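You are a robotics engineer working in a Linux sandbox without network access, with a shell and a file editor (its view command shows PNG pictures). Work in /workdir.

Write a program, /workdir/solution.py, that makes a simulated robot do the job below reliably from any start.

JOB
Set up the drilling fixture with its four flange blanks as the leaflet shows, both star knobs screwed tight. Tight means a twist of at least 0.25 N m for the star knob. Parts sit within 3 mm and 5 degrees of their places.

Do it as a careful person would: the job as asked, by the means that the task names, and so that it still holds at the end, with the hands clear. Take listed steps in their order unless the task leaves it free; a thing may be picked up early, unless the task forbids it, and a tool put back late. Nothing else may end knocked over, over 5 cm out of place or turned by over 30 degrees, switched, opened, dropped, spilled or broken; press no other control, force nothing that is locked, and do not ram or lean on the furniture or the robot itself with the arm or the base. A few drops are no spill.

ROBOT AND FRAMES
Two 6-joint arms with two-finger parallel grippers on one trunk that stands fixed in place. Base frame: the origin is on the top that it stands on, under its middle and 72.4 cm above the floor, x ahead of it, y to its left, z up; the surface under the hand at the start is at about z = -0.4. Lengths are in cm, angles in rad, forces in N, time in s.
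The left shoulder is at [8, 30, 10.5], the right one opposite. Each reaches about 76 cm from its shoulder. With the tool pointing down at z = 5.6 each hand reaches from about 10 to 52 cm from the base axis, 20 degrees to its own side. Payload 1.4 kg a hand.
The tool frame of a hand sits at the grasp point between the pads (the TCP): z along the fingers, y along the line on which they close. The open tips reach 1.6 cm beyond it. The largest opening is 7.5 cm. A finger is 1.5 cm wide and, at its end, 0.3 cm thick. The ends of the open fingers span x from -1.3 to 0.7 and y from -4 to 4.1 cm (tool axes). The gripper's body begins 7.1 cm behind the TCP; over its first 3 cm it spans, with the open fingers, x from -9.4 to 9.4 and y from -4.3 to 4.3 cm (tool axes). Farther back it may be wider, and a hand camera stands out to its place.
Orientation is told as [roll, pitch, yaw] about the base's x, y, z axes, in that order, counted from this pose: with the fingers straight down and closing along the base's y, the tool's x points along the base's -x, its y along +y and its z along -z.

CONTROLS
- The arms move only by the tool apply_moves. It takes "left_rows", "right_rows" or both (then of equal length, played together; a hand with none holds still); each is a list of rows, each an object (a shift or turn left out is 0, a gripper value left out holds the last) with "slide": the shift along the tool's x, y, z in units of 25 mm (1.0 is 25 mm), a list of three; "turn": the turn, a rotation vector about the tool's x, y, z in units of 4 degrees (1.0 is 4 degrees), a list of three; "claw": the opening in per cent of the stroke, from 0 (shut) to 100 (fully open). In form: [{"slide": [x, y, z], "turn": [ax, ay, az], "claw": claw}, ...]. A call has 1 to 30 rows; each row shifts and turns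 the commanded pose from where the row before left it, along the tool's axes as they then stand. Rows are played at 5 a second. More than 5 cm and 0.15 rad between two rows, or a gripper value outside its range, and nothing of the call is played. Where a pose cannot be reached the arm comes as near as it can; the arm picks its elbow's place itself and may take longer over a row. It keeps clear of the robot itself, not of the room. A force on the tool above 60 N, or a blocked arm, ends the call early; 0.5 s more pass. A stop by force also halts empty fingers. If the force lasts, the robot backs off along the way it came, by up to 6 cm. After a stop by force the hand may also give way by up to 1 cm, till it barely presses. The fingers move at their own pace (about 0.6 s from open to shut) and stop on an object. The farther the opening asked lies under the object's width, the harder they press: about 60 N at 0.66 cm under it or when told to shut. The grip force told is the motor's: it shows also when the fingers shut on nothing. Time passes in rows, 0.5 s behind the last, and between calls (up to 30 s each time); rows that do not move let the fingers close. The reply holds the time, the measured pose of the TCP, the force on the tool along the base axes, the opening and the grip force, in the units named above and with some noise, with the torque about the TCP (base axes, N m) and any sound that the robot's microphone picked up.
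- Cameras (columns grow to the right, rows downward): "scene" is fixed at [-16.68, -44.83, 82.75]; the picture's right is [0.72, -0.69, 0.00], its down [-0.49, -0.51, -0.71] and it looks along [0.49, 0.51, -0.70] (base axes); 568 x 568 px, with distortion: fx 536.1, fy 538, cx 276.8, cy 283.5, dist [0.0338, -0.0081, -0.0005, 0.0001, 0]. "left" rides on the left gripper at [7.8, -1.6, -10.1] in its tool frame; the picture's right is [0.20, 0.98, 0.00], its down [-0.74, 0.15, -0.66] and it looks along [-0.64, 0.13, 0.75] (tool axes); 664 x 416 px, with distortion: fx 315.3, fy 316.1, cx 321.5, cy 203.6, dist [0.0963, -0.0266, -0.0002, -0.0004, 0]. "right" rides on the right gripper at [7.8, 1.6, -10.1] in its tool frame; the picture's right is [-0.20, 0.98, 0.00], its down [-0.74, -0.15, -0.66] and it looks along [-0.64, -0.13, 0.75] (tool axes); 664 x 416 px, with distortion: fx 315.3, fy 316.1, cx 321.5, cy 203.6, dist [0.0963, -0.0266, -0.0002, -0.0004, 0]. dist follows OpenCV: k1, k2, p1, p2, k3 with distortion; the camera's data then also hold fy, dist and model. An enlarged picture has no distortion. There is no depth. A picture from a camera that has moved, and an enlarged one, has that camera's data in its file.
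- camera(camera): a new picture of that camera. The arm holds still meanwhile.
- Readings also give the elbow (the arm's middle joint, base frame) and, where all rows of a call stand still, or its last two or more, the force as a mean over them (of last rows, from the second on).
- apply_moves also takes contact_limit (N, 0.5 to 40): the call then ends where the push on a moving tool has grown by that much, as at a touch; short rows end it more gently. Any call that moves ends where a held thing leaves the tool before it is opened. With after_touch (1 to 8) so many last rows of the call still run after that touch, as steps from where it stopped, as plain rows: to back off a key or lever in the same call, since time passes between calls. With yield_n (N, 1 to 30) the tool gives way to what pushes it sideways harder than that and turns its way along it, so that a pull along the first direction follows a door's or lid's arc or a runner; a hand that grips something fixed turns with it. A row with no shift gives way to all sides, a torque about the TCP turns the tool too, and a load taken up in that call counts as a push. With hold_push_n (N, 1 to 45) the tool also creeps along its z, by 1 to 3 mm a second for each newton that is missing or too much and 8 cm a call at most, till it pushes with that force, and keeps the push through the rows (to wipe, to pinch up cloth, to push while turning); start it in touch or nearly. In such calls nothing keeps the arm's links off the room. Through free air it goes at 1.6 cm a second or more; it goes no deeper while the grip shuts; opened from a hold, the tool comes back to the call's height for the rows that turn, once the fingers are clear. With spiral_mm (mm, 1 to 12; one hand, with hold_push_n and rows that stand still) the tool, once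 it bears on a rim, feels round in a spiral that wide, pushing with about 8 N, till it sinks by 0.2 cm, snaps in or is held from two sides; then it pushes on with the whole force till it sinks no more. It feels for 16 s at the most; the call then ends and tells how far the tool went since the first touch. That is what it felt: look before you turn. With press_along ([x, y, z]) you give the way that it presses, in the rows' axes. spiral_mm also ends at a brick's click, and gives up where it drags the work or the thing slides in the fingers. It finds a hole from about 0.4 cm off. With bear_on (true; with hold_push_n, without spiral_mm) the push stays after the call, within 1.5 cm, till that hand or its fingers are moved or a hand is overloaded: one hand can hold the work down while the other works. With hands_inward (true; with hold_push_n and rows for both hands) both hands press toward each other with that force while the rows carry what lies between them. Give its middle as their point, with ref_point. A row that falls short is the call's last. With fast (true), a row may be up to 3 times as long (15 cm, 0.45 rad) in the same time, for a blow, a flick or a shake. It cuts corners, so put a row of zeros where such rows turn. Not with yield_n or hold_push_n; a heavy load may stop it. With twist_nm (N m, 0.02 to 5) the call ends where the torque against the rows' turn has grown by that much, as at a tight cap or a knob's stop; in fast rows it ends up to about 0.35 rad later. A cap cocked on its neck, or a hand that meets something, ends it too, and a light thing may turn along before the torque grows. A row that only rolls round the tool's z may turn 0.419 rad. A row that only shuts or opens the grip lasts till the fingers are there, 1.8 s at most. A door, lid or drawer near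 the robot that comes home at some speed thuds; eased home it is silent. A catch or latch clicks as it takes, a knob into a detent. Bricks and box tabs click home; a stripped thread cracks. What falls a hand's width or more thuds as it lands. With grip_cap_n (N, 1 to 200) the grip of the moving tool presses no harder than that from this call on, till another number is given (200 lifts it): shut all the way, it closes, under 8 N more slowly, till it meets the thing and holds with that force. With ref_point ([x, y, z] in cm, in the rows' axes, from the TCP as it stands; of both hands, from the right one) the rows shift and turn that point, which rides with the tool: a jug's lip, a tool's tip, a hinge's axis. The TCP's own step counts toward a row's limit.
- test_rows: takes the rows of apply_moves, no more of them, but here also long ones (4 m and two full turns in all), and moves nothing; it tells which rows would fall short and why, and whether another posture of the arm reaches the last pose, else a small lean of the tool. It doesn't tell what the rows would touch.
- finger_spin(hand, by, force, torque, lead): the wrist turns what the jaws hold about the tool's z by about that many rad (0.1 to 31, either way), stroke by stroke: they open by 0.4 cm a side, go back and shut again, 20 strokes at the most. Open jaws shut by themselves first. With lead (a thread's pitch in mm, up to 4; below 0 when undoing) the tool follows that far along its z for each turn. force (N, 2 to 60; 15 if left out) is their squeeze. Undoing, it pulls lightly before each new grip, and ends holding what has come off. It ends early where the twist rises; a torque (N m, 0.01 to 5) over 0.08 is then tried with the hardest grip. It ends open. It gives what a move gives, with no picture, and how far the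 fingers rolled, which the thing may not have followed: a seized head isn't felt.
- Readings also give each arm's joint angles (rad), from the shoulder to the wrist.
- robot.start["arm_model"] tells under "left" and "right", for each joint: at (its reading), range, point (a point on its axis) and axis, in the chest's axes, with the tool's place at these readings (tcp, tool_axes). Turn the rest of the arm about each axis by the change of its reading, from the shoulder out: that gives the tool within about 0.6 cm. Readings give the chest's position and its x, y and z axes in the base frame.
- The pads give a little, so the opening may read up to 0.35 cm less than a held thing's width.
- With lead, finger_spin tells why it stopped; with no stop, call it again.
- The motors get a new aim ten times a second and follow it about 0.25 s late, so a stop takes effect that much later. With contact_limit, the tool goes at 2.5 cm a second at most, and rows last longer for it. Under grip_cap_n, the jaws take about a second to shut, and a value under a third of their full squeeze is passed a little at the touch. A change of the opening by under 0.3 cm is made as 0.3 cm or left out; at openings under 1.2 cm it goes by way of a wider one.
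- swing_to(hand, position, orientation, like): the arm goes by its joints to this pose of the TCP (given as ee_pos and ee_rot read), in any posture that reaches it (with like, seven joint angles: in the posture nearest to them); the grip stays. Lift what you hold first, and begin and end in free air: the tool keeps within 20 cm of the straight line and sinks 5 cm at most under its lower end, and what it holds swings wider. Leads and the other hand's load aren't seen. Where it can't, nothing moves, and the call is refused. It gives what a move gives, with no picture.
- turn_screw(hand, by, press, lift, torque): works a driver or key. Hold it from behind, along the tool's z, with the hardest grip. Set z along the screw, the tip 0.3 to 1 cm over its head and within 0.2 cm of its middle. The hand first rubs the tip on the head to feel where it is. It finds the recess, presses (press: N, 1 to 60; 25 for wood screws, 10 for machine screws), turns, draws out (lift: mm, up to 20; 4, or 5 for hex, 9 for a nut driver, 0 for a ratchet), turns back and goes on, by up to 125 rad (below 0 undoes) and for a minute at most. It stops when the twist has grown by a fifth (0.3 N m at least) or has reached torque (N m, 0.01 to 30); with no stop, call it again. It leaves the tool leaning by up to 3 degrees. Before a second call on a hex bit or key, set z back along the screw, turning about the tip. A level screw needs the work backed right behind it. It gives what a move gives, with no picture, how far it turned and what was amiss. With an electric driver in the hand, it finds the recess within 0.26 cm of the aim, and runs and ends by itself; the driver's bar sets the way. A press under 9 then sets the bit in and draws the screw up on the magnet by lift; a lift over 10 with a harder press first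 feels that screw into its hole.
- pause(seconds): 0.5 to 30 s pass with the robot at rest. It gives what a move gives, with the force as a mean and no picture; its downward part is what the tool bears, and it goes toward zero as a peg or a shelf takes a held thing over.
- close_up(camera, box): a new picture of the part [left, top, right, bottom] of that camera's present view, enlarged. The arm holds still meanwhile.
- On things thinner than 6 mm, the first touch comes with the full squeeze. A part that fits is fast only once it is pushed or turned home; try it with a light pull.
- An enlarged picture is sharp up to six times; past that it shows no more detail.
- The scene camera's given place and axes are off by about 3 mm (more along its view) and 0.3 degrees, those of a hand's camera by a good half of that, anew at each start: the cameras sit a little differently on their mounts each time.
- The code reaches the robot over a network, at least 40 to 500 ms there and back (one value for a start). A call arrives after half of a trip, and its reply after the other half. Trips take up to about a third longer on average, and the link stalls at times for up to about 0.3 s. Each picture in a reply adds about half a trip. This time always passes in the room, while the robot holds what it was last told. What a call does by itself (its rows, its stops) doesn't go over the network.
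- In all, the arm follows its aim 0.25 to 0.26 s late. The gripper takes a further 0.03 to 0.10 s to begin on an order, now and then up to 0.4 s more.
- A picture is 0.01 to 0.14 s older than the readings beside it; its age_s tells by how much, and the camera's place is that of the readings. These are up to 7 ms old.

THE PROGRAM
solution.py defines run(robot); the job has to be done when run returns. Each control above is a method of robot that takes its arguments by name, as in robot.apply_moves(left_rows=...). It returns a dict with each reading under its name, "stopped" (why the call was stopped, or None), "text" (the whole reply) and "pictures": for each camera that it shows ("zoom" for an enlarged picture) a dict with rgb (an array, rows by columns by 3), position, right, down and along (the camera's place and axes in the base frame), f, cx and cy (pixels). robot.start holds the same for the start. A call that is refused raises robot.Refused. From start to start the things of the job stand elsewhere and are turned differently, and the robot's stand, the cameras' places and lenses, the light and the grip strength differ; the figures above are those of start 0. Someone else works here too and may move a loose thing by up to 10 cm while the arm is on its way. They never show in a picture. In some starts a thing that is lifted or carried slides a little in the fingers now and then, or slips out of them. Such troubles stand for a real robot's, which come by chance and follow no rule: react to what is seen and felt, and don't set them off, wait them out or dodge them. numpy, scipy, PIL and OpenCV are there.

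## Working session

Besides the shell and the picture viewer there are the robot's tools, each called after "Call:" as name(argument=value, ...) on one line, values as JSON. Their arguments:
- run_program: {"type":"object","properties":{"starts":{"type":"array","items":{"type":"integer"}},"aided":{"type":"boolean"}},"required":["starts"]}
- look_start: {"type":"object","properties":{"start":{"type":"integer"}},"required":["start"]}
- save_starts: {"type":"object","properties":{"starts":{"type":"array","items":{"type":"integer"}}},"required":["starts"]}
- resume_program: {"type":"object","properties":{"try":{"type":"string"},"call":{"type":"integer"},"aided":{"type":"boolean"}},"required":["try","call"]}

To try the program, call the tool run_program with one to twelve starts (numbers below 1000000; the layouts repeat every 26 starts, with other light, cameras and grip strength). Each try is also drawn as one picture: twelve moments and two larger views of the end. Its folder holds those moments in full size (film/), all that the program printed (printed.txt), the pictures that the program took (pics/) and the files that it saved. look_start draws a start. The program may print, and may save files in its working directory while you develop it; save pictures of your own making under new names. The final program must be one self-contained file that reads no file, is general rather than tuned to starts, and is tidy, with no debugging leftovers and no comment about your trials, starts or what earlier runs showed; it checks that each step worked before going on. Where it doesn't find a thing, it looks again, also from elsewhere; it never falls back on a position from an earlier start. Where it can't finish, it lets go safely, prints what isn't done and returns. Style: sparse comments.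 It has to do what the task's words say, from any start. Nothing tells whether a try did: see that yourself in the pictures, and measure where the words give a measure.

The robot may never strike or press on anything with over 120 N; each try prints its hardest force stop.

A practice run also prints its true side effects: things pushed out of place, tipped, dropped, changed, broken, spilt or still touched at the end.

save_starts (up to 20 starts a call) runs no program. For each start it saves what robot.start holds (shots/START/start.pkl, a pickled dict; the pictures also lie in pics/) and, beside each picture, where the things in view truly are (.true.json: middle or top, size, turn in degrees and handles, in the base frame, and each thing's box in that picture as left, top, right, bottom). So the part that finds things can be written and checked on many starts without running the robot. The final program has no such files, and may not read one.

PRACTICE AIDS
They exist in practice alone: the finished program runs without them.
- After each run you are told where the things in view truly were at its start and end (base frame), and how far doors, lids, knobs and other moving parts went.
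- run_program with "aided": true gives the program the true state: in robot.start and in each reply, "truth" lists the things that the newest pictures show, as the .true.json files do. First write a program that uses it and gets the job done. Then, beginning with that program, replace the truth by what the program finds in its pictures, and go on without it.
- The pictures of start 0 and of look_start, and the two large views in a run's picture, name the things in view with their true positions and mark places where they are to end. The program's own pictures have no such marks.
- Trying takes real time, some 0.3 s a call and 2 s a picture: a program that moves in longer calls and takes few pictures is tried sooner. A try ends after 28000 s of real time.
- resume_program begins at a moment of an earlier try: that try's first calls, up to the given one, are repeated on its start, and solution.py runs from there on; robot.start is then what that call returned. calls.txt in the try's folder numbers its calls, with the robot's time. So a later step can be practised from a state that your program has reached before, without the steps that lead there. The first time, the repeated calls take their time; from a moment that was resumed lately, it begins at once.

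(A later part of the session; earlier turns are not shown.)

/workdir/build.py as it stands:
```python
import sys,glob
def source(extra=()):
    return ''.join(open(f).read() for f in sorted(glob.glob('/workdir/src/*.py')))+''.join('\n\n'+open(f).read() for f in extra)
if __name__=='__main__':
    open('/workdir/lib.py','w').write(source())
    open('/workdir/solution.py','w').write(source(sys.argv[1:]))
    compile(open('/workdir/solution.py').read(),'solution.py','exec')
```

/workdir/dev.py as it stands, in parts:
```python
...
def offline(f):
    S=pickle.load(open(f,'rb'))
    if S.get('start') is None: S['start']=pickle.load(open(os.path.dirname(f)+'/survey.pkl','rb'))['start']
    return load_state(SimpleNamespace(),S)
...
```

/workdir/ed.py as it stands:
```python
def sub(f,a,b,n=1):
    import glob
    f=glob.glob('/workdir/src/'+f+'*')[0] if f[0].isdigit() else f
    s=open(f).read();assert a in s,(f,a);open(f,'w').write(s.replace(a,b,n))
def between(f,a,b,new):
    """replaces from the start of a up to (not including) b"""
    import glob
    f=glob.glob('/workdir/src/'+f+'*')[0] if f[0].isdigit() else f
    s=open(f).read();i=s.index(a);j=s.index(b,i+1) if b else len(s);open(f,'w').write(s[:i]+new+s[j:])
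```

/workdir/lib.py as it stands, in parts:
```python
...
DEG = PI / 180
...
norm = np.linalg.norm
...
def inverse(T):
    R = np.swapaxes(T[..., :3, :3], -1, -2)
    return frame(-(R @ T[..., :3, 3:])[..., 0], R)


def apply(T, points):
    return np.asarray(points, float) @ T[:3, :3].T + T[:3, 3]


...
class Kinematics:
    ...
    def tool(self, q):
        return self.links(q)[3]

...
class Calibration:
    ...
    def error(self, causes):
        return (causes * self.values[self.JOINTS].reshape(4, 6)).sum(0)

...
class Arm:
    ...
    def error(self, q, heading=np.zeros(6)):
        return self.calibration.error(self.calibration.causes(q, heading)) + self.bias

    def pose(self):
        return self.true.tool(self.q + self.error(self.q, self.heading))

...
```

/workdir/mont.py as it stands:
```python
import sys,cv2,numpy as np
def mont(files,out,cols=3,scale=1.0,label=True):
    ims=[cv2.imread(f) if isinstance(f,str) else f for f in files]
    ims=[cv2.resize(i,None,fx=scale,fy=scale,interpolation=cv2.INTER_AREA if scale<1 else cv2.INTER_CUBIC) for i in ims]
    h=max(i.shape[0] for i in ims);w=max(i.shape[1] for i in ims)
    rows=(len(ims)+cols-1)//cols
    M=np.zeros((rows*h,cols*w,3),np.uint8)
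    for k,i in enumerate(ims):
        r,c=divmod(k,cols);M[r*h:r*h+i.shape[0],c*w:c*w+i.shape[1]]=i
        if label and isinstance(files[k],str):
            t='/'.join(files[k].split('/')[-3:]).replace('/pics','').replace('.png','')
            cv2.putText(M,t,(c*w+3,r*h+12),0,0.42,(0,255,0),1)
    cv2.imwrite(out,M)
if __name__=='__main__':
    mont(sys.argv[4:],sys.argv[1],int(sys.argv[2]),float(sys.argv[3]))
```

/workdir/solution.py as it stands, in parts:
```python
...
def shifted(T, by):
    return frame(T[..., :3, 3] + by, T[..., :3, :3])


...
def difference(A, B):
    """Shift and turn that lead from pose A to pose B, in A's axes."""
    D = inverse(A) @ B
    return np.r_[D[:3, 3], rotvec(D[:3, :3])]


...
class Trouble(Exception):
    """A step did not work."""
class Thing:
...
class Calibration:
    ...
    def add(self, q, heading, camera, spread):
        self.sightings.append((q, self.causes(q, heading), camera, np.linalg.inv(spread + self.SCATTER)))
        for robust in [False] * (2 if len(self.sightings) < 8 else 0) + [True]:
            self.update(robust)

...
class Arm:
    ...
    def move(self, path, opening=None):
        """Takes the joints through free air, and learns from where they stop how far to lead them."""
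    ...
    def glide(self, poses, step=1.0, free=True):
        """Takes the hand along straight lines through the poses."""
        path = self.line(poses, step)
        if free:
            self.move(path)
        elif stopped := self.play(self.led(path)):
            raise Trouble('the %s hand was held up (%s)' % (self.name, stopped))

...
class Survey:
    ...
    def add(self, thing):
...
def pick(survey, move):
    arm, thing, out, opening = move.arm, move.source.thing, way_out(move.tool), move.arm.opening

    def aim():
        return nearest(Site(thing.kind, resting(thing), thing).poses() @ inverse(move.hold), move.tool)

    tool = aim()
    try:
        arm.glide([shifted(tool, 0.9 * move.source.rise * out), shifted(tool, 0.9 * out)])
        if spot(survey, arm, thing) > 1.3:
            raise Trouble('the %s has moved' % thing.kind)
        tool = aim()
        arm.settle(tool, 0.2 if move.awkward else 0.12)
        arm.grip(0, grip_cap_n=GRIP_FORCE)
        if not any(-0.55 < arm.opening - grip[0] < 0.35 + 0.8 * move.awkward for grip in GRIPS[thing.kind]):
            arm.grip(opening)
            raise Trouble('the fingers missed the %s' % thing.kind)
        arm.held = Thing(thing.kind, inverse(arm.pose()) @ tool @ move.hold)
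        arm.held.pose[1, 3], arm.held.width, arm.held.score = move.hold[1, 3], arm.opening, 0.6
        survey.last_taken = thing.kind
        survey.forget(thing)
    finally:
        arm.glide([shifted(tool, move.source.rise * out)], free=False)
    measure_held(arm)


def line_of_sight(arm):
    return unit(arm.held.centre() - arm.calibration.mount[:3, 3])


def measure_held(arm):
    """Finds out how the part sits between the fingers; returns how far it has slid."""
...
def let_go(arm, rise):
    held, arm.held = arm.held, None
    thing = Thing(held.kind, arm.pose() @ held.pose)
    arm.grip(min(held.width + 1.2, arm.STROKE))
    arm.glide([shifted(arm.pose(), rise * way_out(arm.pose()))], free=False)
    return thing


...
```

View /tmp/a.png

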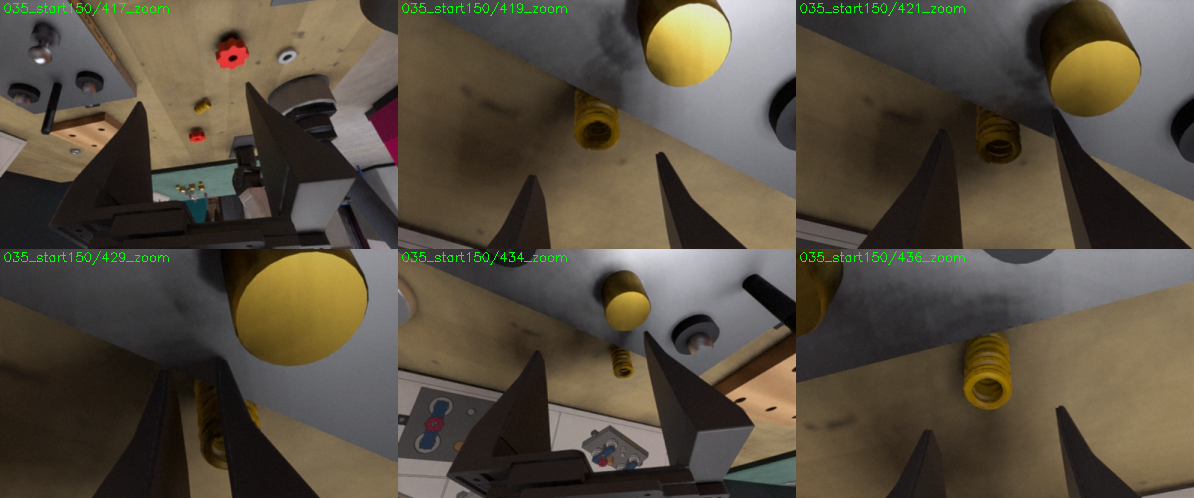

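View /workdir/runs/035_start150/pics/429_zoom.png

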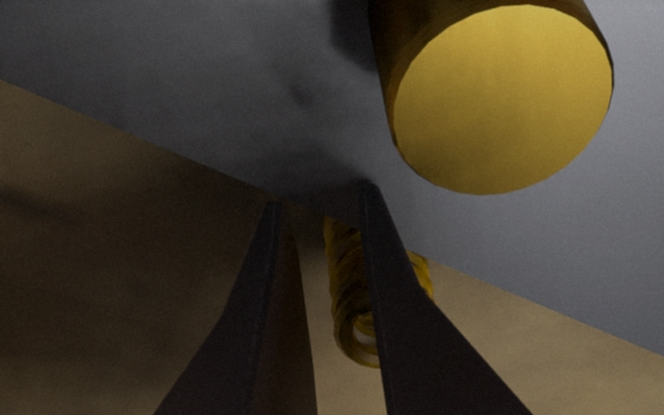

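```bash
cd /workdir && cat t_m.py; cat exp/dbg.py | head -120
```

```text
from dev import *
r,a0,b0=sys.argv[1],int(sys.argv[2]),int(sys.argv[3])
M=pickle.load(open(f'runs/{r}/moves.pkl','rb'));rig,s=offline(f'runs/{r}/state.pkl')
k=lambda x:' '.join('%4.0f'%(1000*v) for v in x)
for m in M:
    if a0<=m['n']<=b0:
        a=rig.arms[m['arm']=='right'];w=m['want'][-1] if m['want'] is not None else m['q1']
        print(m['n'],'want',k(w-m['q0']),'|miss',k(m['q1']-w),'|lag',k(m['cmd'][-1]-m['q1']),'|mm',(10*(a.true.tool(m['q1'])-a.true.tool(w))[:3,3]).round(1))
import re
class Dbg:
    """Logs calls and overlays while developing."""
    def __init__(s,rig,limit=1200,troubles=5):
        s.t0=time.time();s.limit=limit;s.tr=0;import builtins
        def pr(*a,**k):
            if k: return builtins.print(*a,**k)
            s.log('PRINT',*a);str(a[0]).startswith('Trying') or builtins.print(' '.join(map(str,a))[-400:]);s.tr+=str(a[0]).startswith('Trying')
            if s.tr>troubles: s.tr=-99;raise RuntimeError('too many troubles')
        globals()['print']=pr
        s.rig=rig;s.f=open('log.txt','w',buffering=1);s.n=0;s.time=0;s.k=0;s.truth=[];s.fits=[];os.makedirs('ov',exist_ok=True);np.set_printoptions(precision=3,suppress=True,linewidth=200)
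        call=rig.call
        def spy(c,**k):
            r=call(c,**k);s.n+=1;s.time=r.get('time',s.time);s.truth=r.get('truth',s.truth)
            if 'time' in r: s.reply=r
            if time.time()-s.t0>s.limit: raise RuntimeError('time limit')
            if r.get('stopped'): s.log('STOP',r['stopped'])
            for l in r.get('text','').split('\n'):
                if c!='close_up' and l and not re.match('time|(left|right)_(ee|con|mean|torq|open|grasp|joint|elb)|chest|stopped|.* joints allow|stops so far|hardest press',l): s.log('TEXT',l[:200])
            return r
        rig.call=spy
    def log(s,*a): print(s.n,'%.0fs'%s.time,*[' '.join(str(x).replace('[',' ').replace(']',';').split()) if isinstance(x,np.ndarray) else x for x in a],file=s.f)
    def show(s,view,things,text):
        sc=240/max(view.rgb.shape[:2]) if view.rgb.shape[0]==view.rgb.shape[1] else 1
        im=cv2.resize((255*(view.rgb[...,::-1]/255.)**.7).astype(np.uint8),None,fx=sc,fy=sc,interpolation=cv2.INTER_CUBIC)
        for t,c in things:
            for u in (outline(view,t.solid,t.pose,[(o.solid,o.pose) for o in c])[1]+.5)*sc-.5: cv2.circle(im,tuple(np.round(u*16).astype(int)),10,(0,255,0),-1,cv2.LINE_AA,4)
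        t='%d %s'%(s.n,text);cv2.putText(im,t,(2,11),0,.4,(0,0,0),3);cv2.putText(im,t,(2,11),0,.4,(255,255,255),1)
        cv2.imwrite('ov/%04d_%s.jpg'%(s.n,text.split()[0]),im)
    def wrap(s,name,before=None,after=None,owner=None):
        f=getattr(owner,name) if owner else globals()[name]
        def g(*a,**k):
            try: before and before(*a,**k)
            except Exception as e: s.log('HOOK',name,repr(e))
            r=f(*a,**k)
            try: after and after(r,*a,**k)
            except Exception as e: s.log('HOOK',name,repr(e))
            return r
        if owner: setattr(owner,name,g)
        else: globals()[name]=g
    def hook(s):
        L=s.log;mm=lambda e:np.r_[e[:3]*10,e[3:]/DEG].round(1)
        def rf(r,view,thing,covers,*a,**k): s.all=getattr(s,'all',[]);s.all=s.all[:1]+s.all[1:][-60:]+[r];s.V={id(x):s.V[id(x)] for x in s.all[:-1]};s.V[id(r)]=(view,covers)
        s.wrap('refit',after=rf)
        def sh(r,tag):
            v,c=s.V[id(r)];s.show(v,[(r,c)],'%s %s %.2f %.1f'%(tag,r.kind,r.score,r.shown));s.fits.append(dict(n=s.n,tag=tag,kind=r.kind,pose=r.pose,png=cv2.imencode('.png',v.rgb)[1],free=cv2.imencode('.png',v.free)[1],f=v.f,c=v.centre,vpose=v.pose))
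        def spo(sv,a,t,f=globals()['spot']):
            s.all=[];p=t.centre();room=sv.room
            try: return f(sv,a,t)
            finally:
                r=([x for x in s.all if x.pose is t.pose]+s.all[:1])[0]
                L('  spot',r.kind,'%.2f %.2f'%(r.score,r.shown),'moved',(r.centre()-p).round(2),'tilt %.0f'%(angle_between(r.pose[:3,2],EZ)/DEG),'low %.2f'%(apply(r.pose,r.solid.hull)[:,2].min()-room.level));sh(r,'spot')
        globals()['spot']=spo
        lean=lambda h:np.arctan2(-h[0,2],-h[2,2])/DEG
        def pk(sv,m): s.move=m;L('PICK',m.source.kind,m.arm.name,m.source.centre().round(1),'lean %.0f w %.1f price %.1f'%(lean(m.hold),m.width,m.price),'->',apply(inverse(s.rig.room.plate),m.target.centre()).round(1))
        s.wrap('approach',before=pk)
        def mh0(arm): s.h0=arm.held.pose
        def mh(r,arm): s.last=[f for f in s.all if f.score==arm.held.score][-1];L('  held %.2f %.2f'%(s.last.score,s.last.shown),'change',mm(np.r_[arm.held.pose[:3,3]-s.h0[:3,3],rotvec(arm.held.pose[:3,:3]@s.h0[:3,:3].T)]),'vs plan',(10*(arm.held.pose[:3,3]-s.move.hold[:3,3])).round(1),'open',arm.opening);sh(s.last,'held')
        s.wrap('measure_held',mh0,mh)
        s.wrap('settle',after=lambda r,a,p,t:L('  settle',mm(difference(p,a.pose()))),owner=Arm)
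        def sp0(a,view,**k): s.p0=a.pose()
        def sp(r,a,view,**k):
            if not s.rig.room.unknown_height:
                L('    plate',r and '%.2f %d'%(r.score,r.count),'corr',mm(difference(s.p0,a.pose()))[:3],*(['off',mm(misfit(a,s.seat,s.seat.depth))] if a.held and getattr(s,'seat',0) else []))
                if not r or k.get('learn',True): s.show(view,[(t,s.rig.room.fitted) for t in fixture(s.rig.room.plate)],'plate')
        s.wrap('sight_plate',sp0,sp,owner=Arm)
        def en(a,seat): s.seat=seat
        s.wrap('engage',en)
        def ls(r,a,by): L('  lowered %.2f'%by,mm(misfit(a,s.seat,s.seat.depth)),'F',s.reply[a.name+'_contact_force'])
        s.wrap('lower_shoulder',after=ls)
        s.moves=[]
        def pl0(a,path,*x,**k): s.m0=dict(n=s.n,arm=a.name,q0=a.q,c0=a.command,cmd=np.array(path),lead=a.lead.copy(),want=vars(s).pop('want',None),held=bool(a.held))
        s.wrap('play',pl0,lambda r,a,*x,**k:s.moves.append(dict(s.m0,q1=a.q,open=a.opening,F=a.force)),owner=Arm)
        s.wrap('move',lambda a,path,*x:setattr(s,'want',np.array(path)),owner=Arm)
        s.sh=sh;s.mm=mm
        s.wrap('push_home',after=lambda r,a,seat:L('  SEATED',seat.kind,mm(misfit(a,seat,0)),'F',s.reply[a.name+'_contact_force']))
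        def ins(r,a,seat): L('  DONE %s %.2f %.2f'%(r.kind,r.score,r.shown),mm(difference(seat.pose,r.pose)));sh(r,'done')
        s.wrap('inspect',after=ins)
        s.wrap('note',after=lambda r,sv,v:L('  note',v.pose[:3,3].round(),sv.missing()),owner=Survey)
        s.wrap('reach',after=lambda r,t:L('REACH',t.arm.name,'lean %.0f stroke %.0f price %.1f gap %.2f'%(lean(t.stroke.hold),t.stroke.angle/DEG,t.stroke.price,t.gap())),owner=Turner)
        s.wrap('swing',after=lambda r,t,a,b,*x,**k:b>a and L('  swing %.2f twist %.2f'%(b,t.twist()),t.arm.opening,t.arm.force,'off',mm(difference(t.tools(b),t.arm.pose()))),owner=Turner)
        s.wrap('travel',after=lambda r,a,*x:L('  travel',a.name,'lag',(1000*(a.command-a.q)).round()),owner=Arm)
```

```bash
cd /workdir && cat src/60_arm.py
```

```text
def fewest_joints(J, off, choices):
    """Joints move in jerks, so a small error is left to few of them, and to those with short levers."""
    for joints in choices:
        A = J[:, joints]
        x = np.linalg.solve(A.T @ A + np.eye(len(joints)) / 0.15 ** 2, A.T @ off)
        if norm(off - A @ x) < 0.8 and abs(x).max() < 0.06:
            break
    return np.eye(6)[:, joints] @ x


class Arm:
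    """Joint angles are those that the robot reads; poses are the true ones."""
    STROKE = 7.5
    FRICTION = np.array([0.006, 0.004, 0.004, 0.012, 0.012, 0.011])
    LOAD_FRICTION = np.array([0, 0.0021, 0.0021, 0.005, 0.01, 0])
    STIFFNESS = np.array([8000, 8000, 8000, 1000, 1000, 1000])
    WORKING, FOLDED = np.array([[0, 0.5, 1.4, 1.2, 0, 0], [0, -0.5, 2.0, 1.45, 0, 0]])

    def __init__(self, rig, name):
        start = rig.robot.start
        self.rig, self.room, self.name, self.other = rig, rig.room, name, None
        self.nominal = Kinematics(start['arm_model'][name], start['chest position'])
        self.side = np.sign(self.nominal.base[1])
        self.q, self.heading = self.nominal.from_reading(start[name + '_joint angles']), np.zeros(6)
        self.read(start)
        mount = inverse(self.nominal.tool(self.q)) @ camera_pose(start['pictures'][name])
        self.calibration = Calibration(self.nominal, mount)
        self.true = self.calibration.kinematics
        self.command, self.tracked = self.q, False
        self.lead = np.outer([-1, 1], np.ones(6))
        self.bias = np.zeros(6)
        self.held, self.parked, self.failures = None, False, []
        self.rest = self.resting_postures()[0]

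    def read(self, reply):
        q = self.nominal.from_reading(reply[self.name + '_joint angles'])
        tool = self.nominal.tool(q)
        R = Rotation.from_euler('xyz', reply[self.name + '_ee_rot']).as_matrix() @ TOOL_DOWN
        off = np.r_[reply[self.name + '_ee_pos'] - tool[:3, 3], rotvec(R @ tool[:3, :3].T)]
        J = self.nominal.jacobian(q, tool[:3, 3])
        q = q + J.T @ np.linalg.solve(J @ J.T + np.diag([600] * 3 + [1] * 3), off)
        self.heading = np.clip(self.heading + (q - self.q) / 0.006, -1, 1)
        self.q, self.opening = q, reply[self.name + '_opening']
        self.force, self.torque = reply[self.name + '_contact_force'], reply[self.name + '_torque']

    def error(self, q, heading=np.zeros(6)):
        return self.calibration.error(self.calibration.causes(q, heading)) + self.bias

    def pose(self):
        return self.true.tool(self.q + self.error(self.q, self.heading))

    def jacobian(self, point):
        return self.true.jacobian(self.q + self.error(self.q, self.heading), point)

    def solve(self, poses):
        """Rough joint angles for any array of poses, and their distance from the limits."""
        q, room = self.true.solve(poses)
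        q = q - self.error(self.WORKING)
        bend = np.where(room < -0.15, room, q[..., 2] - Kinematics.FORE_BEND - 0.22)
        return q, np.minimum(np.minimum(q - self.true.low, self.true.high - q).min(-1), bend)

    def joints_for(self, pose):
        true = self.true.solve(pose)[0]
        q = true - self.error(self.q, self.heading)
        return true - self.error(q, np.clip(self.heading + (q - self.q) / 0.006, -1, 1))

    def holds_on(self):
        return self.held is not None and self.opening > 0.7 * self.held.width

    def shape(self):
        load = [carried(self.held.solid, self.held.pose)] if self.held else []
        return np.vstack([hand_beads(self.opening), *load])

    def spheres(self, q):
        links = self.true.links(q + self.error(self.WORKING))
        return np.concatenate([placed(T, shape) for T, shape in zip(links, LINKS + [HAND_ROUGHLY])], -2)

    def body_clearance(self, joints, shape, blocks, other=None):
        """How far the links stay from the blocks, and links and hand from the rest of the robot."""
        upper, fore, wrist, tool = self.true.links(joints + self.error(self.WORKING))
        links = np.concatenate([placed(upper, LINKS[0][-1:]), placed(fore, LINKS[1]), placed(wrist, LINKS[2])], -2)
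        robot = np.vstack([self.room.pole(), self.other.spheres(self.other.rest if other is None else other)])
        own = clearance(placed(inverse(upper) @ tool, shape), UPPER_ARM) + 1.0
        outer = gap_between(np.concatenate([links, placed(tool, shape)], -2), robot) - 0.3
        upper, _, _, tool = self.nominal.links(joints)
        as_read = np.minimum(clearance(placed(inverse(upper) @ tool, shape), UPPER_ARM),
                             clearance(placed(tool, shape), ARM_BASES))
        return np.min([clearance(links, blocks), outer, own, as_read + 0.3], axis=0)

    def clearance(self, joints, shape, blocks, other=None):
        hand = placed(self.true.tool(joints + self.error(self.WORKING)), shape)
        return np.minimum(clearance(hand, blocks), self.body_clearance(joints, shape, blocks, other))

    def rows_to(self, path):
        rows, last = [], self.command
        for q in path:
            tools = self.nominal.tool(np.linspace(last, q, 6))
            moves = np.array([difference(a, b) for a, b in zip(tools, tools[1:])])
            count = int(5 * max(norm(moves[:, :3], axis=1).max() / 4.6, norm(moves[:, 3:], axis=1).max() / 0.14)) + 1
            between = np.linspace(last, q, count + 1)
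            tools = self.nominal.tool(between)
            for a, b, end in zip(tools, tools[1:], between[1:]):
                d = difference(a, b)
                rows.append(({'slide': (d[:3] / 2.5).tolist(), 'turn': (d[3:] / DEG / 4).tolist()}, end))
            last = q
        return rows

    def regain_track(self):
        """Rows are steps from the commanded pose, which a stop or a swerve can shift; this sets it anew."""
        q = np.clip(self.q + self.sag(self.q) - [0, 0.03, 0, 0, 0, 0], self.true.low + 0.02, self.true.high - 0.02)
        tool = self.nominal.tool(q)
        angles = Rotation.from_matrix(tool[:3, :3] @ TOOL_DOWN).as_euler('xyz')
        with contextlib.suppress(Trouble):
            if not self.rig.call('swing_to', hand=self.name, position=tool[:3, 3].tolist(), orientation=angles.tolist(),
                                 like=self.nominal.to_reading(q))['stopped']:
                self.command, self.tracked = q, True
                self.lead += np.clip(self.lead.mean(0), -0.3, 0.3) - self.lead.mean(0)

    def play(self, path, opening=None, still=3, **options):
        """Commands the joints through the path; returns why the robot stopped early, if it did."""
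        rows = self.rows_to([*path] + [path[-1]] * still)
        if opening is not None:
            rows[0][0]['claw'] = float(np.clip(100 * opening / self.STROKE, 0, 100))
        for first in range(0, len(rows), 30):
            batch, ends = zip(*rows[first:first + 30])
            reply = self.rig.call('apply_moves', **{self.name + '_rows': list(batch)}, **options)
            if reply['stopped']:
                return reply['stopped']
            if 'out of reach' not in reply['text']:
                self.command = ends[-1]
        return None

    def friction(self, q):
        """How far the joints trail their commands."""
        return self.FRICTION + self.LOAD_FRICTION * abs(self.nominal.weight_torques(q))

    def sag(self, q):
        """How far the joints give under the held part."""
        if not self.held:
            return np.zeros(6)
        levers = self.nominal.jacobian(q, apply(self.nominal.tool(q), self.held.centre()))[2]
        return WEIGHTS[self.held.kind] * levers / self.STIFFNESS

    def led(self, path):
        """The commands that draw the joints along the path against their friction and load."""
        way = np.clip(np.diff(np.vstack([self.q, path]), axis=0) / 0.001, -1, 1)
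        leads = (self.lead.mean(0) + way * (self.lead[1] - self.lead[0]) / 2) * [self.friction(q) for q in path]
        return np.clip(path + leads + [self.sag(q) for q in path], self.true.low + 0.002, self.true.high - 0.002)

    def move(self, path, opening=None):
        """Takes the joints through free air, and learns from where they stop how far to lead them."""
        start, last = self.q, np.diff(np.vstack([self.q, path]), axis=0)[-1]
        stopped = self.play(self.led(np.array(path)), opening)
        off = difference(*self.nominal.tool([self.q, path[-1]]))
        if stopped or norm(off[:3]) > 2.5 or norm(off[3:]) > 0.1 or abs(self.q - path[-1]).max() > 0.2:
            self.tracked = False
            raise Trouble('the %s arm fell short (%s)' % (self.name, stopped))
        misses = np.clip((path[-1] - self.q) / self.friction(self.q), -0.6, 0.6)
        for j in np.flatnonzero(abs(last) > 0.001):
            self.lead[int(last[j] > 0), j] += misses[j] * (0.35 if abs(self.q[j] - start[j]) > 0.0015 else 0.7)
        self.lead = np.clip(self.lead, [[-2.4], [0.1]], [[-0.1], [2.4]])

    def line(self, poses, step):
        path = []
        for a, b in zip([self.pose(), *poses], poses):
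            d = difference(a, b)
            count = int(max(norm(d[:3]) / step, norm(d[3:]) / 0.12)) + 1
            path += [self.joints_for(blend(a, b, (k + 1) / count)) for k in range(count)]

    def glide(self, poses, step=1.0, free=True):
        """Takes the hand along straight lines through the poses."""
        path = self.line(poses, step)
        if free:
            self.move(path)
        elif stopped := self.play(self.led(path)):
            raise Trouble('the %s hand was held up (%s)' % (self.name, stopped))

    def rise_to(self, height):
        self.glide([shifted(self.pose(), max(height - self.pose()[2, 3], 0) * EZ)], free=False)

    def settle(self, pose, allowed):
        """Takes the hand to a pose, and trims it until it is about that near or rests on something just short of it."""
        gaps, lead = [0], self.lead.copy()
        self.glide([pose], 0.4)
        for attempt in range(9):
            now, scale = self.pose(), np.repeat([allowed, 0.04], 3) * (1 + (attempt / 5) ** 2)
            off = np.r_[pose[:3, 3] - now[:3, 3], rotvec(pose[:3, :3] @ now[:3, :3].T)] / scale
            if norm(off) < 1.2:
                return
            gaps.append(norm(pose[:3, 3] - now[:3, 3]))
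            if min(gaps[-2:]) > 1.0 or attempt > 3 and np.ptp(gaps[-5:]) < 0.25 * gaps[-1]:
                break
            self.move([self.q + fewest_joints(self.jacobian(now[:3, 3]) / scale[:, None], off, (
                [3], [4], [3, 4], [1], [1, 3], [1, 4], [1, 3, 4], [0, 1, 3, 4, 5], range(6)))])
        self.lead = lead
        if norm(difference(self.pose(), pose)[:3]) > 0.55:
            raise Trouble('the %s hand does not get there' % self.name)

    def grip(self, opening, **options):
        self.play(self.led([self.q]), opening, **options)

    def travel(self, goal, opening=None):
        self.parked = False
        if not self.tracked:
            self.regain_track()
        shape = self.shape() if opening is None else np.vstack([self.shape(), hand_beads(opening)])
        path = Router(self, goal, shape).waypoints()
        before = np.vstack([self.q, path])[-2]
        easing = goal + (before - goal) * min(0.5, 0.03 / max(abs(before - goal).max(), 1e-6))
        self.bias = np.zeros(6)
        self.move(np.vstack([path[:-1], easing, goal]), opening)

    def resting_postures(self):
        """Postures out of the way, those that hide the least of the table first."""
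        spots = np.array([(x, y, 0) for x in range(8, 60, 4) for y in range(-62, 63, 4)], float)
        weights = np.exp(-((spots[:, 0] - 35) / 22) ** 2 - (spots[:, 1] / 45) ** 2)
        eye = self.rig.scene.pose[:3, 3]

        def cost(q):
            spheres = self.spheres(q)
            offsets = spheres[:, :3] - eye
            hidden = (norm(offsets, axis=1) ** 2 - (unit(spots - eye) @ offsets.T) ** 2 < spheres[:, 3] ** 2).any(1)
            return weights @ hidden + 3 * abs(q[0]) - 10 * clearance(spheres, self.room.walls())

        bends = [self.FOLDED[1:4]] + [(-0.3, 1.85, 1.3), (0.3, 1.25, 1.3)] * len(self.room.walls())
        postures = [np.array([self.side * yaw, *bend, 0, 0]) for yaw in (0.9, 1.3, 1.7, 2.1) for bend in bends]
        return sorted(postures, key=cost)

    def park(self):
        self.travel(self.rest)
        self.parked = True

    def viewpoints(self, point, near, far, count=300):
        """Postures from which the hand camera looks down at the point."""
        rng = self.rig.random
        bearing = np.arctan2(*(point - self.true.base)[1::-1])
        pitch, swing, roll = rng.uniform([-0.75, -0.5, -1.9], [0.45, 0.5, 1.9], (count, 3)).T
        R = about(2, bearing) @ about(1, pitch) @ about(0, swing) @ about(2, roll) @ TOOL_DOWN
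        mount = self.calibration.mount
        sight = mount[:3, :3] @ unit([0, -0.33, 1])
        aims = mount[:3, 3] + rng.uniform(near, far, (count, 1)) * sight
        joints, room = self.solve(frame(point - (R @ aims[..., None])[..., 0], R))
        joints = joints[(room > 0.06) & ((R @ sight)[:, 2] < -0.62)]
        return joints[self.clearance(joints, self.shape(), self.room.blocks() + [slab(400, 400, -9, 4.5)]) > 2]

    def masked(self, view, before=None):
        for piece in finger_pieces(self.opening):
            view.hide(apply(view.pose @ inverse(self.calibration.mount), piece))
        self.rig.mask_robot(view, [self.other], before)
        return view

    def outlook(self, q):
        """What the hand camera would have in view in a posture."""
        view = blank_view(self.rig.robot.start['pictures'][self.name])
        view.pose = self.true.tool(q + self.error(q)) @ self.calibration.mount
        return self.masked(view)

    def look(self, point=None, radius=0):
        """A picture of all that the hand camera sees, or of the surroundings of a point."""
        return self.masked(self.rig.picture(self.name, self.pose() @ self.calibration.mount, point, radius), point)

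    def calibrate_mount(self, views):
        lines = [(np.array(line) + [0, self.opening / 2, 0]) * [1, side, 1]
                 for line in FINGER_RIDGES for side in (1, -1)]
        ridges, mount = Ridges(lines, 0.2), self.calibration.given_mount
        views = [View(view.rgb, view.f, view.centre, mount) for view in views]
        fit = fit_edges(lambda x: [(view, nudged(mount, x), ridges, np.eye(4), ()) for view in views],
                        Calibration.SIGMA[Calibration.MOUNT], 6)
        if fit.score > 0.5:
            self.calibration.add_mount(fit)

    def sight_plate(self, view, learn=True, extra=()):
        """Corrects the view and the calibration by the plate that it shows."""
        room, held = self.room, [Thing(self.held.kind, self.pose() @ self.held.pose)] if self.held else []
        marks = [Thing(t.kind, t.pose, LANDMARKS[t.kind]) for t in room.fitted if t.kind in LANDMARKS]
        covers = [t for t in room.fitted if t.kind not in LANDMARKS and t not in extra] + [*held, *extra]
        sigma = 5 * np.sqrt(np.diag(self.calibration.doubt(self.q)))
        fit = locate_camera(view, fixture(room.plate) + marks, covers, sigma)
        if fit.merit < 0.48 or fit.count < 25:
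            return None
        view.pose = fit.camera
        if learn:
            self.calibration.add(self.q, self.heading, view.pose, fit.spread)
            self.bias = np.zeros(6)
        camera, scatter = self.pose() @ self.calibration.mount, 4 * Calibration.SCATTER
        step = scatter @ np.linalg.solve(scatter + fit.spread / 4, difference(camera, view.pose))
        self.bias = self.bias + np.linalg.solve(self.jacobian(camera[:3, 3]), np.kron(np.eye(2), camera[:3, :3]) @ step)
        return fit

    def calibrate(self):
        views = []
        choices = list(self.viewpoints(self.room.plate[:3, 3], 22, 44, 600)[:120])
        for _ in range(12):
            if len(views) == 6 or not choices:
                break
            gains = [np.linalg.slogdet(self.calibration.doubt(q))[1] - 0.5 * abs(q - self.q).max() for q in choices]
            with contextlib.suppress(Trouble):
                self.travel(choices.pop(int(np.argmax(gains))), self.STROKE)
                view = self.look()
                if self.sight_plate(view):
                    views.append(view)
        if len(views) < 3:
            raise Trouble('the %s hand camera cannot make out the plate' % self.name)
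        self.calibrate_mount(views[:3])
        return views


class Rig:
    def __init__(self, robot):
        self.robot, self.room, self.random = robot, Room(), np.random.default_rng(0)
        self.scene = blank_view(robot.start['pictures']['scene'])
        self.arms = [Arm(self, 'left'), Arm(self, 'right')]
        self.arms[0].other, self.arms[1].other = self.arms[::-1]

    def call(self, control, **arguments):
        try:
            reply = getattr(self.robot, control)(**arguments)
        except self.robot.Refused as refusal:
            raise Trouble('%s was refused: %s' % (control, refusal))
        for arm in self.arms:
            if arm.name + '_ee_pos' in reply:
                arm.read(reply)
            if reply.get('stopped') or arm.name + ' hand out of reach' in reply.get('text', ''):
                arm.command, arm.tracked = arm.q, False
        return reply

    def picture(self, camera, pose, point=None, radius=0):
        whole = self.robot.start['pictures'][camera]
        size = np.array(whole['rgb'].shape[1::-1], float)
        box = np.r_[0, 0, size]
        if point is not None:
            local = apply(inverse(pose), point)
            half = np.minimum(max(whole['f'] * radius / max(local[2], 1), size[0] / 12), size / 2)
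            middle = np.clip([whole['cx'], whole['cy']] + whole['f'] * local[:2] / max(local[2], 1), half, size - half)
            box = np.r_[np.ceil(middle - half), np.floor(middle + half)]
        zoom = self.call('close_up', camera=camera, box=box.tolist())['pictures']['zoom']
        return View(zoom['rgb'], zoom['f'], (zoom['cx'], zoom['cy']), pose)

    def mask_robot(self, view, arms, before=None):
        """Blanks out the robot, or as much of it as is nearer than a point."""
        spheres = np.vstack([self.room.pole()] + [arm.spheres(arm.q) for arm in arms])
        if before is not None:
            spheres = spheres[(spheres[:, :3] - before) @ (before - view.pose[:3, 3]) < 0]
        for centre, radius in zip(spheres[:, :3], spheres[:, 3] + 0.7):
            view.hide(centre + circle(radius, 0, 9)[0] @ turn_onto(EZ, unit(centre - view.pose[:3, 3])).T)

    def overlook(self, point=None, radius=0):
        view = self.picture('scene', self.scene.pose, point, radius)
        self.mask_robot(view, self.arms)
        return view

    def use(self, arm):
        if not arm.other.parked:
            arm.other.park()
```

```bash
cd /workdir && cat > t_z.py <<'EOF'
from dev import *
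r='035_start150'
M=pickle.load(open(f'runs/{r}/moves.pkl','rb'));rig,s=offline(f'runs/{r}/state.pkl')
np.set_printoptions(precision=2,suppress=True,linewidth=200)
P=rig.room.plate
print('plate',P[:3,3],np.arctan2(P[1,0],P[0,0])/DEG)
for m in M:
    if 372<=m['n']<=392:
        a=rig.arms[m['arm']=='right']
        T=a.true.tool(m['q1']+a.error(m['q1']))
        print(m['n'],m['q1'],'open',m['open'],'F',m['F'],'tcp',T[:3,3],'pl',apply(inverse(P),T[:3,3]),'x',T[:3,0],'z',T[:3,2])
for t in rig.room.furniture: print(t.kind,t.pose[:3,3])
EOF
python t_z.py; ls runs/035_start150/film
```

```text
plate [ 36.99 -20.12   2.45] -86.97955036983375
372 [0.25 0.6  1.23 1.16 0.08 0.52] open 4.18 F [-5.5, -0.9, -1.2] tcp [ 46.29 -20.23   7.65] pl [0.6  9.29 5.2 ] x [-0.7  -0.7  -0.12] z [ 0.09  0.09 -0.99]
374 [0.25 0.6  1.36 1.03 0.08 0.52] open 4.18 F [1.1, 0.3, 1.8] tcp [ 45.94 -20.21   4.29] pl [0.56 8.93 1.84] x [-0.7  -0.7  -0.12] z [ 0.08  0.09 -0.99]
376 [0.25 0.61 1.36 1.02 0.08 0.52] open 4.18 F [2.8, 0.2, 6.1] tcp [ 46.04 -20.13   4.1 ] pl [0.49 9.04 1.65] x [-0.7  -0.7  -0.12] z [ 0.09  0.09 -0.99]
377 [0.26 0.61 1.36 1.02 0.08 0.52] open 4.18 F [-2.4, -0.9, 4.0] tcp [ 46.02 -20.05   4.09] pl [0.41 9.02 1.64] x [-0.7  -0.7  -0.12] z [ 0.09  0.09 -0.99]
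378 [0.26 0.61 1.37 1.02 0.08 0.52] open 4.18 F [-4.0, -0.6, 5.7] tcp [ 46.03 -20.09   4.06] pl [0.45 9.03 1.61] x [-0.7  -0.7  -0.12] z [ 0.09  0.09 -0.99]
379 [0.25 0.61 1.36 1.02 0.08 0.52] open 4.18 F [-3.5, -1.0, 6.8] tcp [ 46.03 -20.06   4.02] pl [0.42 9.03 1.57] x [-0.7  -0.7  -0.12] z [ 0.08  0.09 -0.99]
380 [0.25 0.61 1.36 1.02 0.08 0.52] open 4.18 F [-5.7, -0.8, 8.2] tcp [ 46.01 -20.05   3.96] pl [0.41 9.01 1.51] x [-0.7  -0.7  -0.12] z [ 0.08  0.09 -0.99]
381 [0.26 0.61 1.36 1.05 0.11 0.51] open 1.37 F [0.4, 0.2, 1.7] tcp [ 45.44 -19.67   4.18] pl [-0.    8.46  1.73] x [-0.71 -0.7  -0.12] z [ 0.06  0.11 -0.99]
382 [0.25 0.62 1.34 1.08 0.11 0.52] open 1.22 F [-7.3, -2.0, -20.5] tcp [ 45.36 -19.86   4.43] pl [0.19 8.38 1.98] x [-0.7 -0.7 -0.1] z [ 0.04  0.1  -0.99]
384 [0.27 0.48 1.38 0.98 0.11 0.5 ] open 0.0 F [3.1, -0.5, -1.1] tcp [ 46.67 -18.47   8.8 ] pl [-1.14  9.75  6.35] x [-0.67 -0.69 -0.27] z [ 0.22  0.16 -0.96]
385 [0.25 0.55 1.38 1.03 0.11 0.51] open 0.0 F [-0.2, -0.5, -2.7] tcp [ 45.34 -19.77   5.66] pl [0.1  8.36 3.21] x [-0.7  -0.7  -0.15] z [ 0.1   0.12 -0.99]
387 [0.25 0.55 1.38 1.03 0.11 0.51] open 7.49 F [1.4, -0.2, 0.0] tcp [ 45.33 -19.77   5.58] pl [0.09 8.35 3.13] x [-0.7  -0.7  -0.15] z [ 0.09  0.12 -0.99]
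389 [ 0.33  0.69  1.09  1.18 -0.03 -0.34] open 4.18 F [-7.3, -2.8, -2.2] tcp [ 46.79 -14.75   7.18] pl [-4.84 10.08  4.73] x [-0.99 -0.   -0.13] z [ 0.13 -0.   -0.99]
391 [ 0.32  0.7   1.21  1.06 -0.03 -0.33] open 4.18 F [0.6, 0.5, 1.8] tcp [ 46.79 -14.95   4.05] pl [-4.64 10.06  1.6 ] x [-0.99  0.   -0.13] z [ 0.13 -0.   -0.99]
plate [ 36.99 -20.12   2.45]
stud [ 36.62 -13.13   2.45]
stud [ 37.36 -27.11   2.45]
leaflet [ 58.95 -15.31   0.33]
board [40.5   8.42  0.26]
board [ 47.87 -46.58   0.22]
00_0s.png
01_44s.png
02_101s.png
03_157s.png
04_233s.png
05_326s.png
06_516s.png
07_712s.png
08_879s.png
09_1028s.png
10_1270s.png
11_1421s.png
```

```bash
cd /workdir && grep -n "rise" src/80_plan.py | head; grep -n "def add" -A22 src/75_survey.py; grep -n "def forget" -A6 src/75_survey.py; cat > t_z.py <<'EOF'
from dev import *
import glob
out=[]
for d in sorted(glob.glob('runs/03[45]_*')):
    try:
        M=pickle.load(open(f'{d}/moves.pkl','rb'));rig,s=offline(f'{d}/state.pkl')
    except Exception as e: print(d,e); continue
    last={'left':False,'right':False}
    for m in M:
        if m['held'] and not last[m['arm']]:
            a=rig.arms[m['arm']=='right']
            got=norm(a.true.tool(m['q1'])[:3,3]-a.true.tool(m['q0'])[:3,3]); cmd=norm(a.true.tool(m['cmd'][-1])[:3,3]-a.true.tool(m['q0'])[:3,3])
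            out.append((round(got,2),round(cmd,2),d[5:],m['n'],m['open'],m['F']))
        last[m['arm']]=m['held']
out.sort()
print(len(out))
for o in out[:16]: print(o)
print(out[len(out)//2])
EOF
python t_z.py
```

```text
50:    """A pose in which a part lies or is to lie; the hand comes down on it from 'rise' above.
58:        self.rise = apply(pose, SOLIDS[kind].hull)[:, 2].max() - self.centre()[2] + 2.0
100:def price_approach(arm, tools, widths, rise, blocks, leeway=0):
102:    path = shifted(tools[:, None], np.array([0, 0.3, 0.6, 1])[:, None] * rise * way_out(tools)[:, None])
131:                                      site.rise, blocks, site.leeway) + 20 * tools[sensible][:, 2, 1] ** 2
46:    def add(self, thing):
47-        refuted = sum(t.kind == thing.kind and norm(t.centre() - thing.centre()) < 2 for t in self.refuted)
48-        thing.quality *= 0.4 ** refuted
49-        thing.weight = thing.quality
50-        for other in self.sightings:
51-            middle, gap = crossing(thing, other)
52-            if other.kind == thing.kind and gap < 1.1:
53-                apart = norm(thing.centre() - other.centre())
54-                both = other.weight + thing.weight * (norm(thing.eye - other.eye) > 3)
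55-                other.weight = max(other.weight, thing.weight, min(both, 2.5 * max(other.quality, thing.quality)))
56-                if thing.quality > other.quality:
57-                    other.pose, other.quality, other.eye = thing.pose, thing.quality, thing.eye
58-                if apart > 1:
59-                    other.pose = shifted(other.pose, middle - other.centre())
60-                break
61-        else:
62-            self.sightings.append(thing)
63-        self.choose()
64-
65-    def forget(self, thing):
66-        self.sightings = [other for other in self.sightings if other is not thing and (
67-            other in self.room.loose or norm(other.centre() - thing.centre()) > 3)]
68-        self.choose()
65:    def forget(self, thing):
66-        self.sightings = [other for other in self.sightings if other is not thing and (
67-            other in self.room.loose or norm(other.centre() - thing.centre()) > 3)]
68-        self.choose()
69-
70-    def refute(self, thing):
71-        self.refuted.append(thing)
520
(np.float64(0.32), np.float64(4.73), '035_start150', 382, 1.22, [-7.3, -2.0, -20.5])
(np.float64(1.79), np.float64(7.81), '034_start122', 477, 2.6, [-0.7, -0.4, -5.3])
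(np.float64(2.03), np.float64(4.05), '035_start134', 804, 2.35, [1.8, 0.8, -1.3])
(np.float64(2.05), np.float64(3.54), '035_start134', 770, 2.35, [0.2, -0.2, -2.8])
(np.float64(2.06), np.float64(2.52), '035_start141', 763, 2.38, [-0.6, -0.2, -2.7])
(np.float64(2.16), np.float64(4.05), '035_start130', 759, 2.38, [-2.3, -0.8, -3.2])
(np.float64(2.21), np.float64(4.05), '034_start129', 503, 2.37, [-0.5, -0.8, -4.0])
(np.float64(2.22), np.float64(3.54), '035_start134', 756, 2.4, [-1.1, -0.5, -2.2])
(np.float64(2.23), np.float64(3.07), '034_start120', 522, 2.35, [0.9, -0.2, -2.3])
(np.float64(2.26), np.float64(3.33), '034_start125', 531, 2.38, [-2.9, -1.3, -1.4])
(np.float64(2.26), np.float64(4.2), '034_start119', 564, 2.39, [-1.1, 0.4, -2.6])
(np.float64(2.26), np.float64(4.8), '034_start129', 376, 3.07, [-0.4, 0.1, -2.0])
(np.float64(2.28), np.float64(1.64), '034_start112', 539, 2.38, [-7.1, -1.0, -3.4])
(np.float64(2.28), np.float64(2.95), '034_start126', 530, 2.38, [1.0, -1.0, -2.9])
(np.float64(2.28), np.float64(3.74), '035_start132', 788, 2.39, [0.2, 0.3, -2.4])
(np.float64(2.3), np.float64(2.96), '035_start130', 714, 2.38, [-1.0, -0.9, -2.6])
(np.float64(3.14), np.float64(3.96), '035_start133', 335, 2.53, [-0.3, 0.3, -3.9])
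```

```bash
cd /workdir && python - <<'EOF'
from ed import *
sub('85',"""        arm.held = Thing(thing.kind, inverse(arm.pose()) @ tool @ move.hold)
""","""        gripped = arm.pose()
        arm.held = Thing(thing.kind, inverse(gripped) @ tool @ move.hold)
""")
sub('85',"""        arm.glide([shifted(tool, move.source.rise * out)], free=False)
    measure_held(arm)
""","""        arm.glide([shifted(tool, move.source.rise * out)], free=False)
    if norm(difference(gripped, arm.pose())[:3]) < 0.9:
        let_go(arm, move.source.rise)
        survey.add(thing)
        raise Trouble('the %s is caught on something' % thing.kind)
    measure_held(arm)
""")
EOF
python build.py && python lint.py; wc -l solution.py; grep -nE "pickle|open\(|Dbg|TEST|truth|import " solution.py
```

```text
once ['run']
attr never read set()
edges unused {'eye'}
2509 solution.py
2:import contextlib
3:import copy
4:import functools
5:import itertools
6:from types import SimpleNamespace
8:import cv2
9:import numpy as np
10:from scipy import ndimage
11:from scipy.optimize import linear_sum_assignment
12:from scipy.spatial import ConvexHull
13:from scipy.spatial.distance import cdist
14:from scipy.spatial.transform import Rotation
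708:    def is_open(self, points):
1535:    return found[sharp & room.is_open(found)]
1609:        cells = cells[self.room.is_open(apply(self.room.plate, cells))]
```

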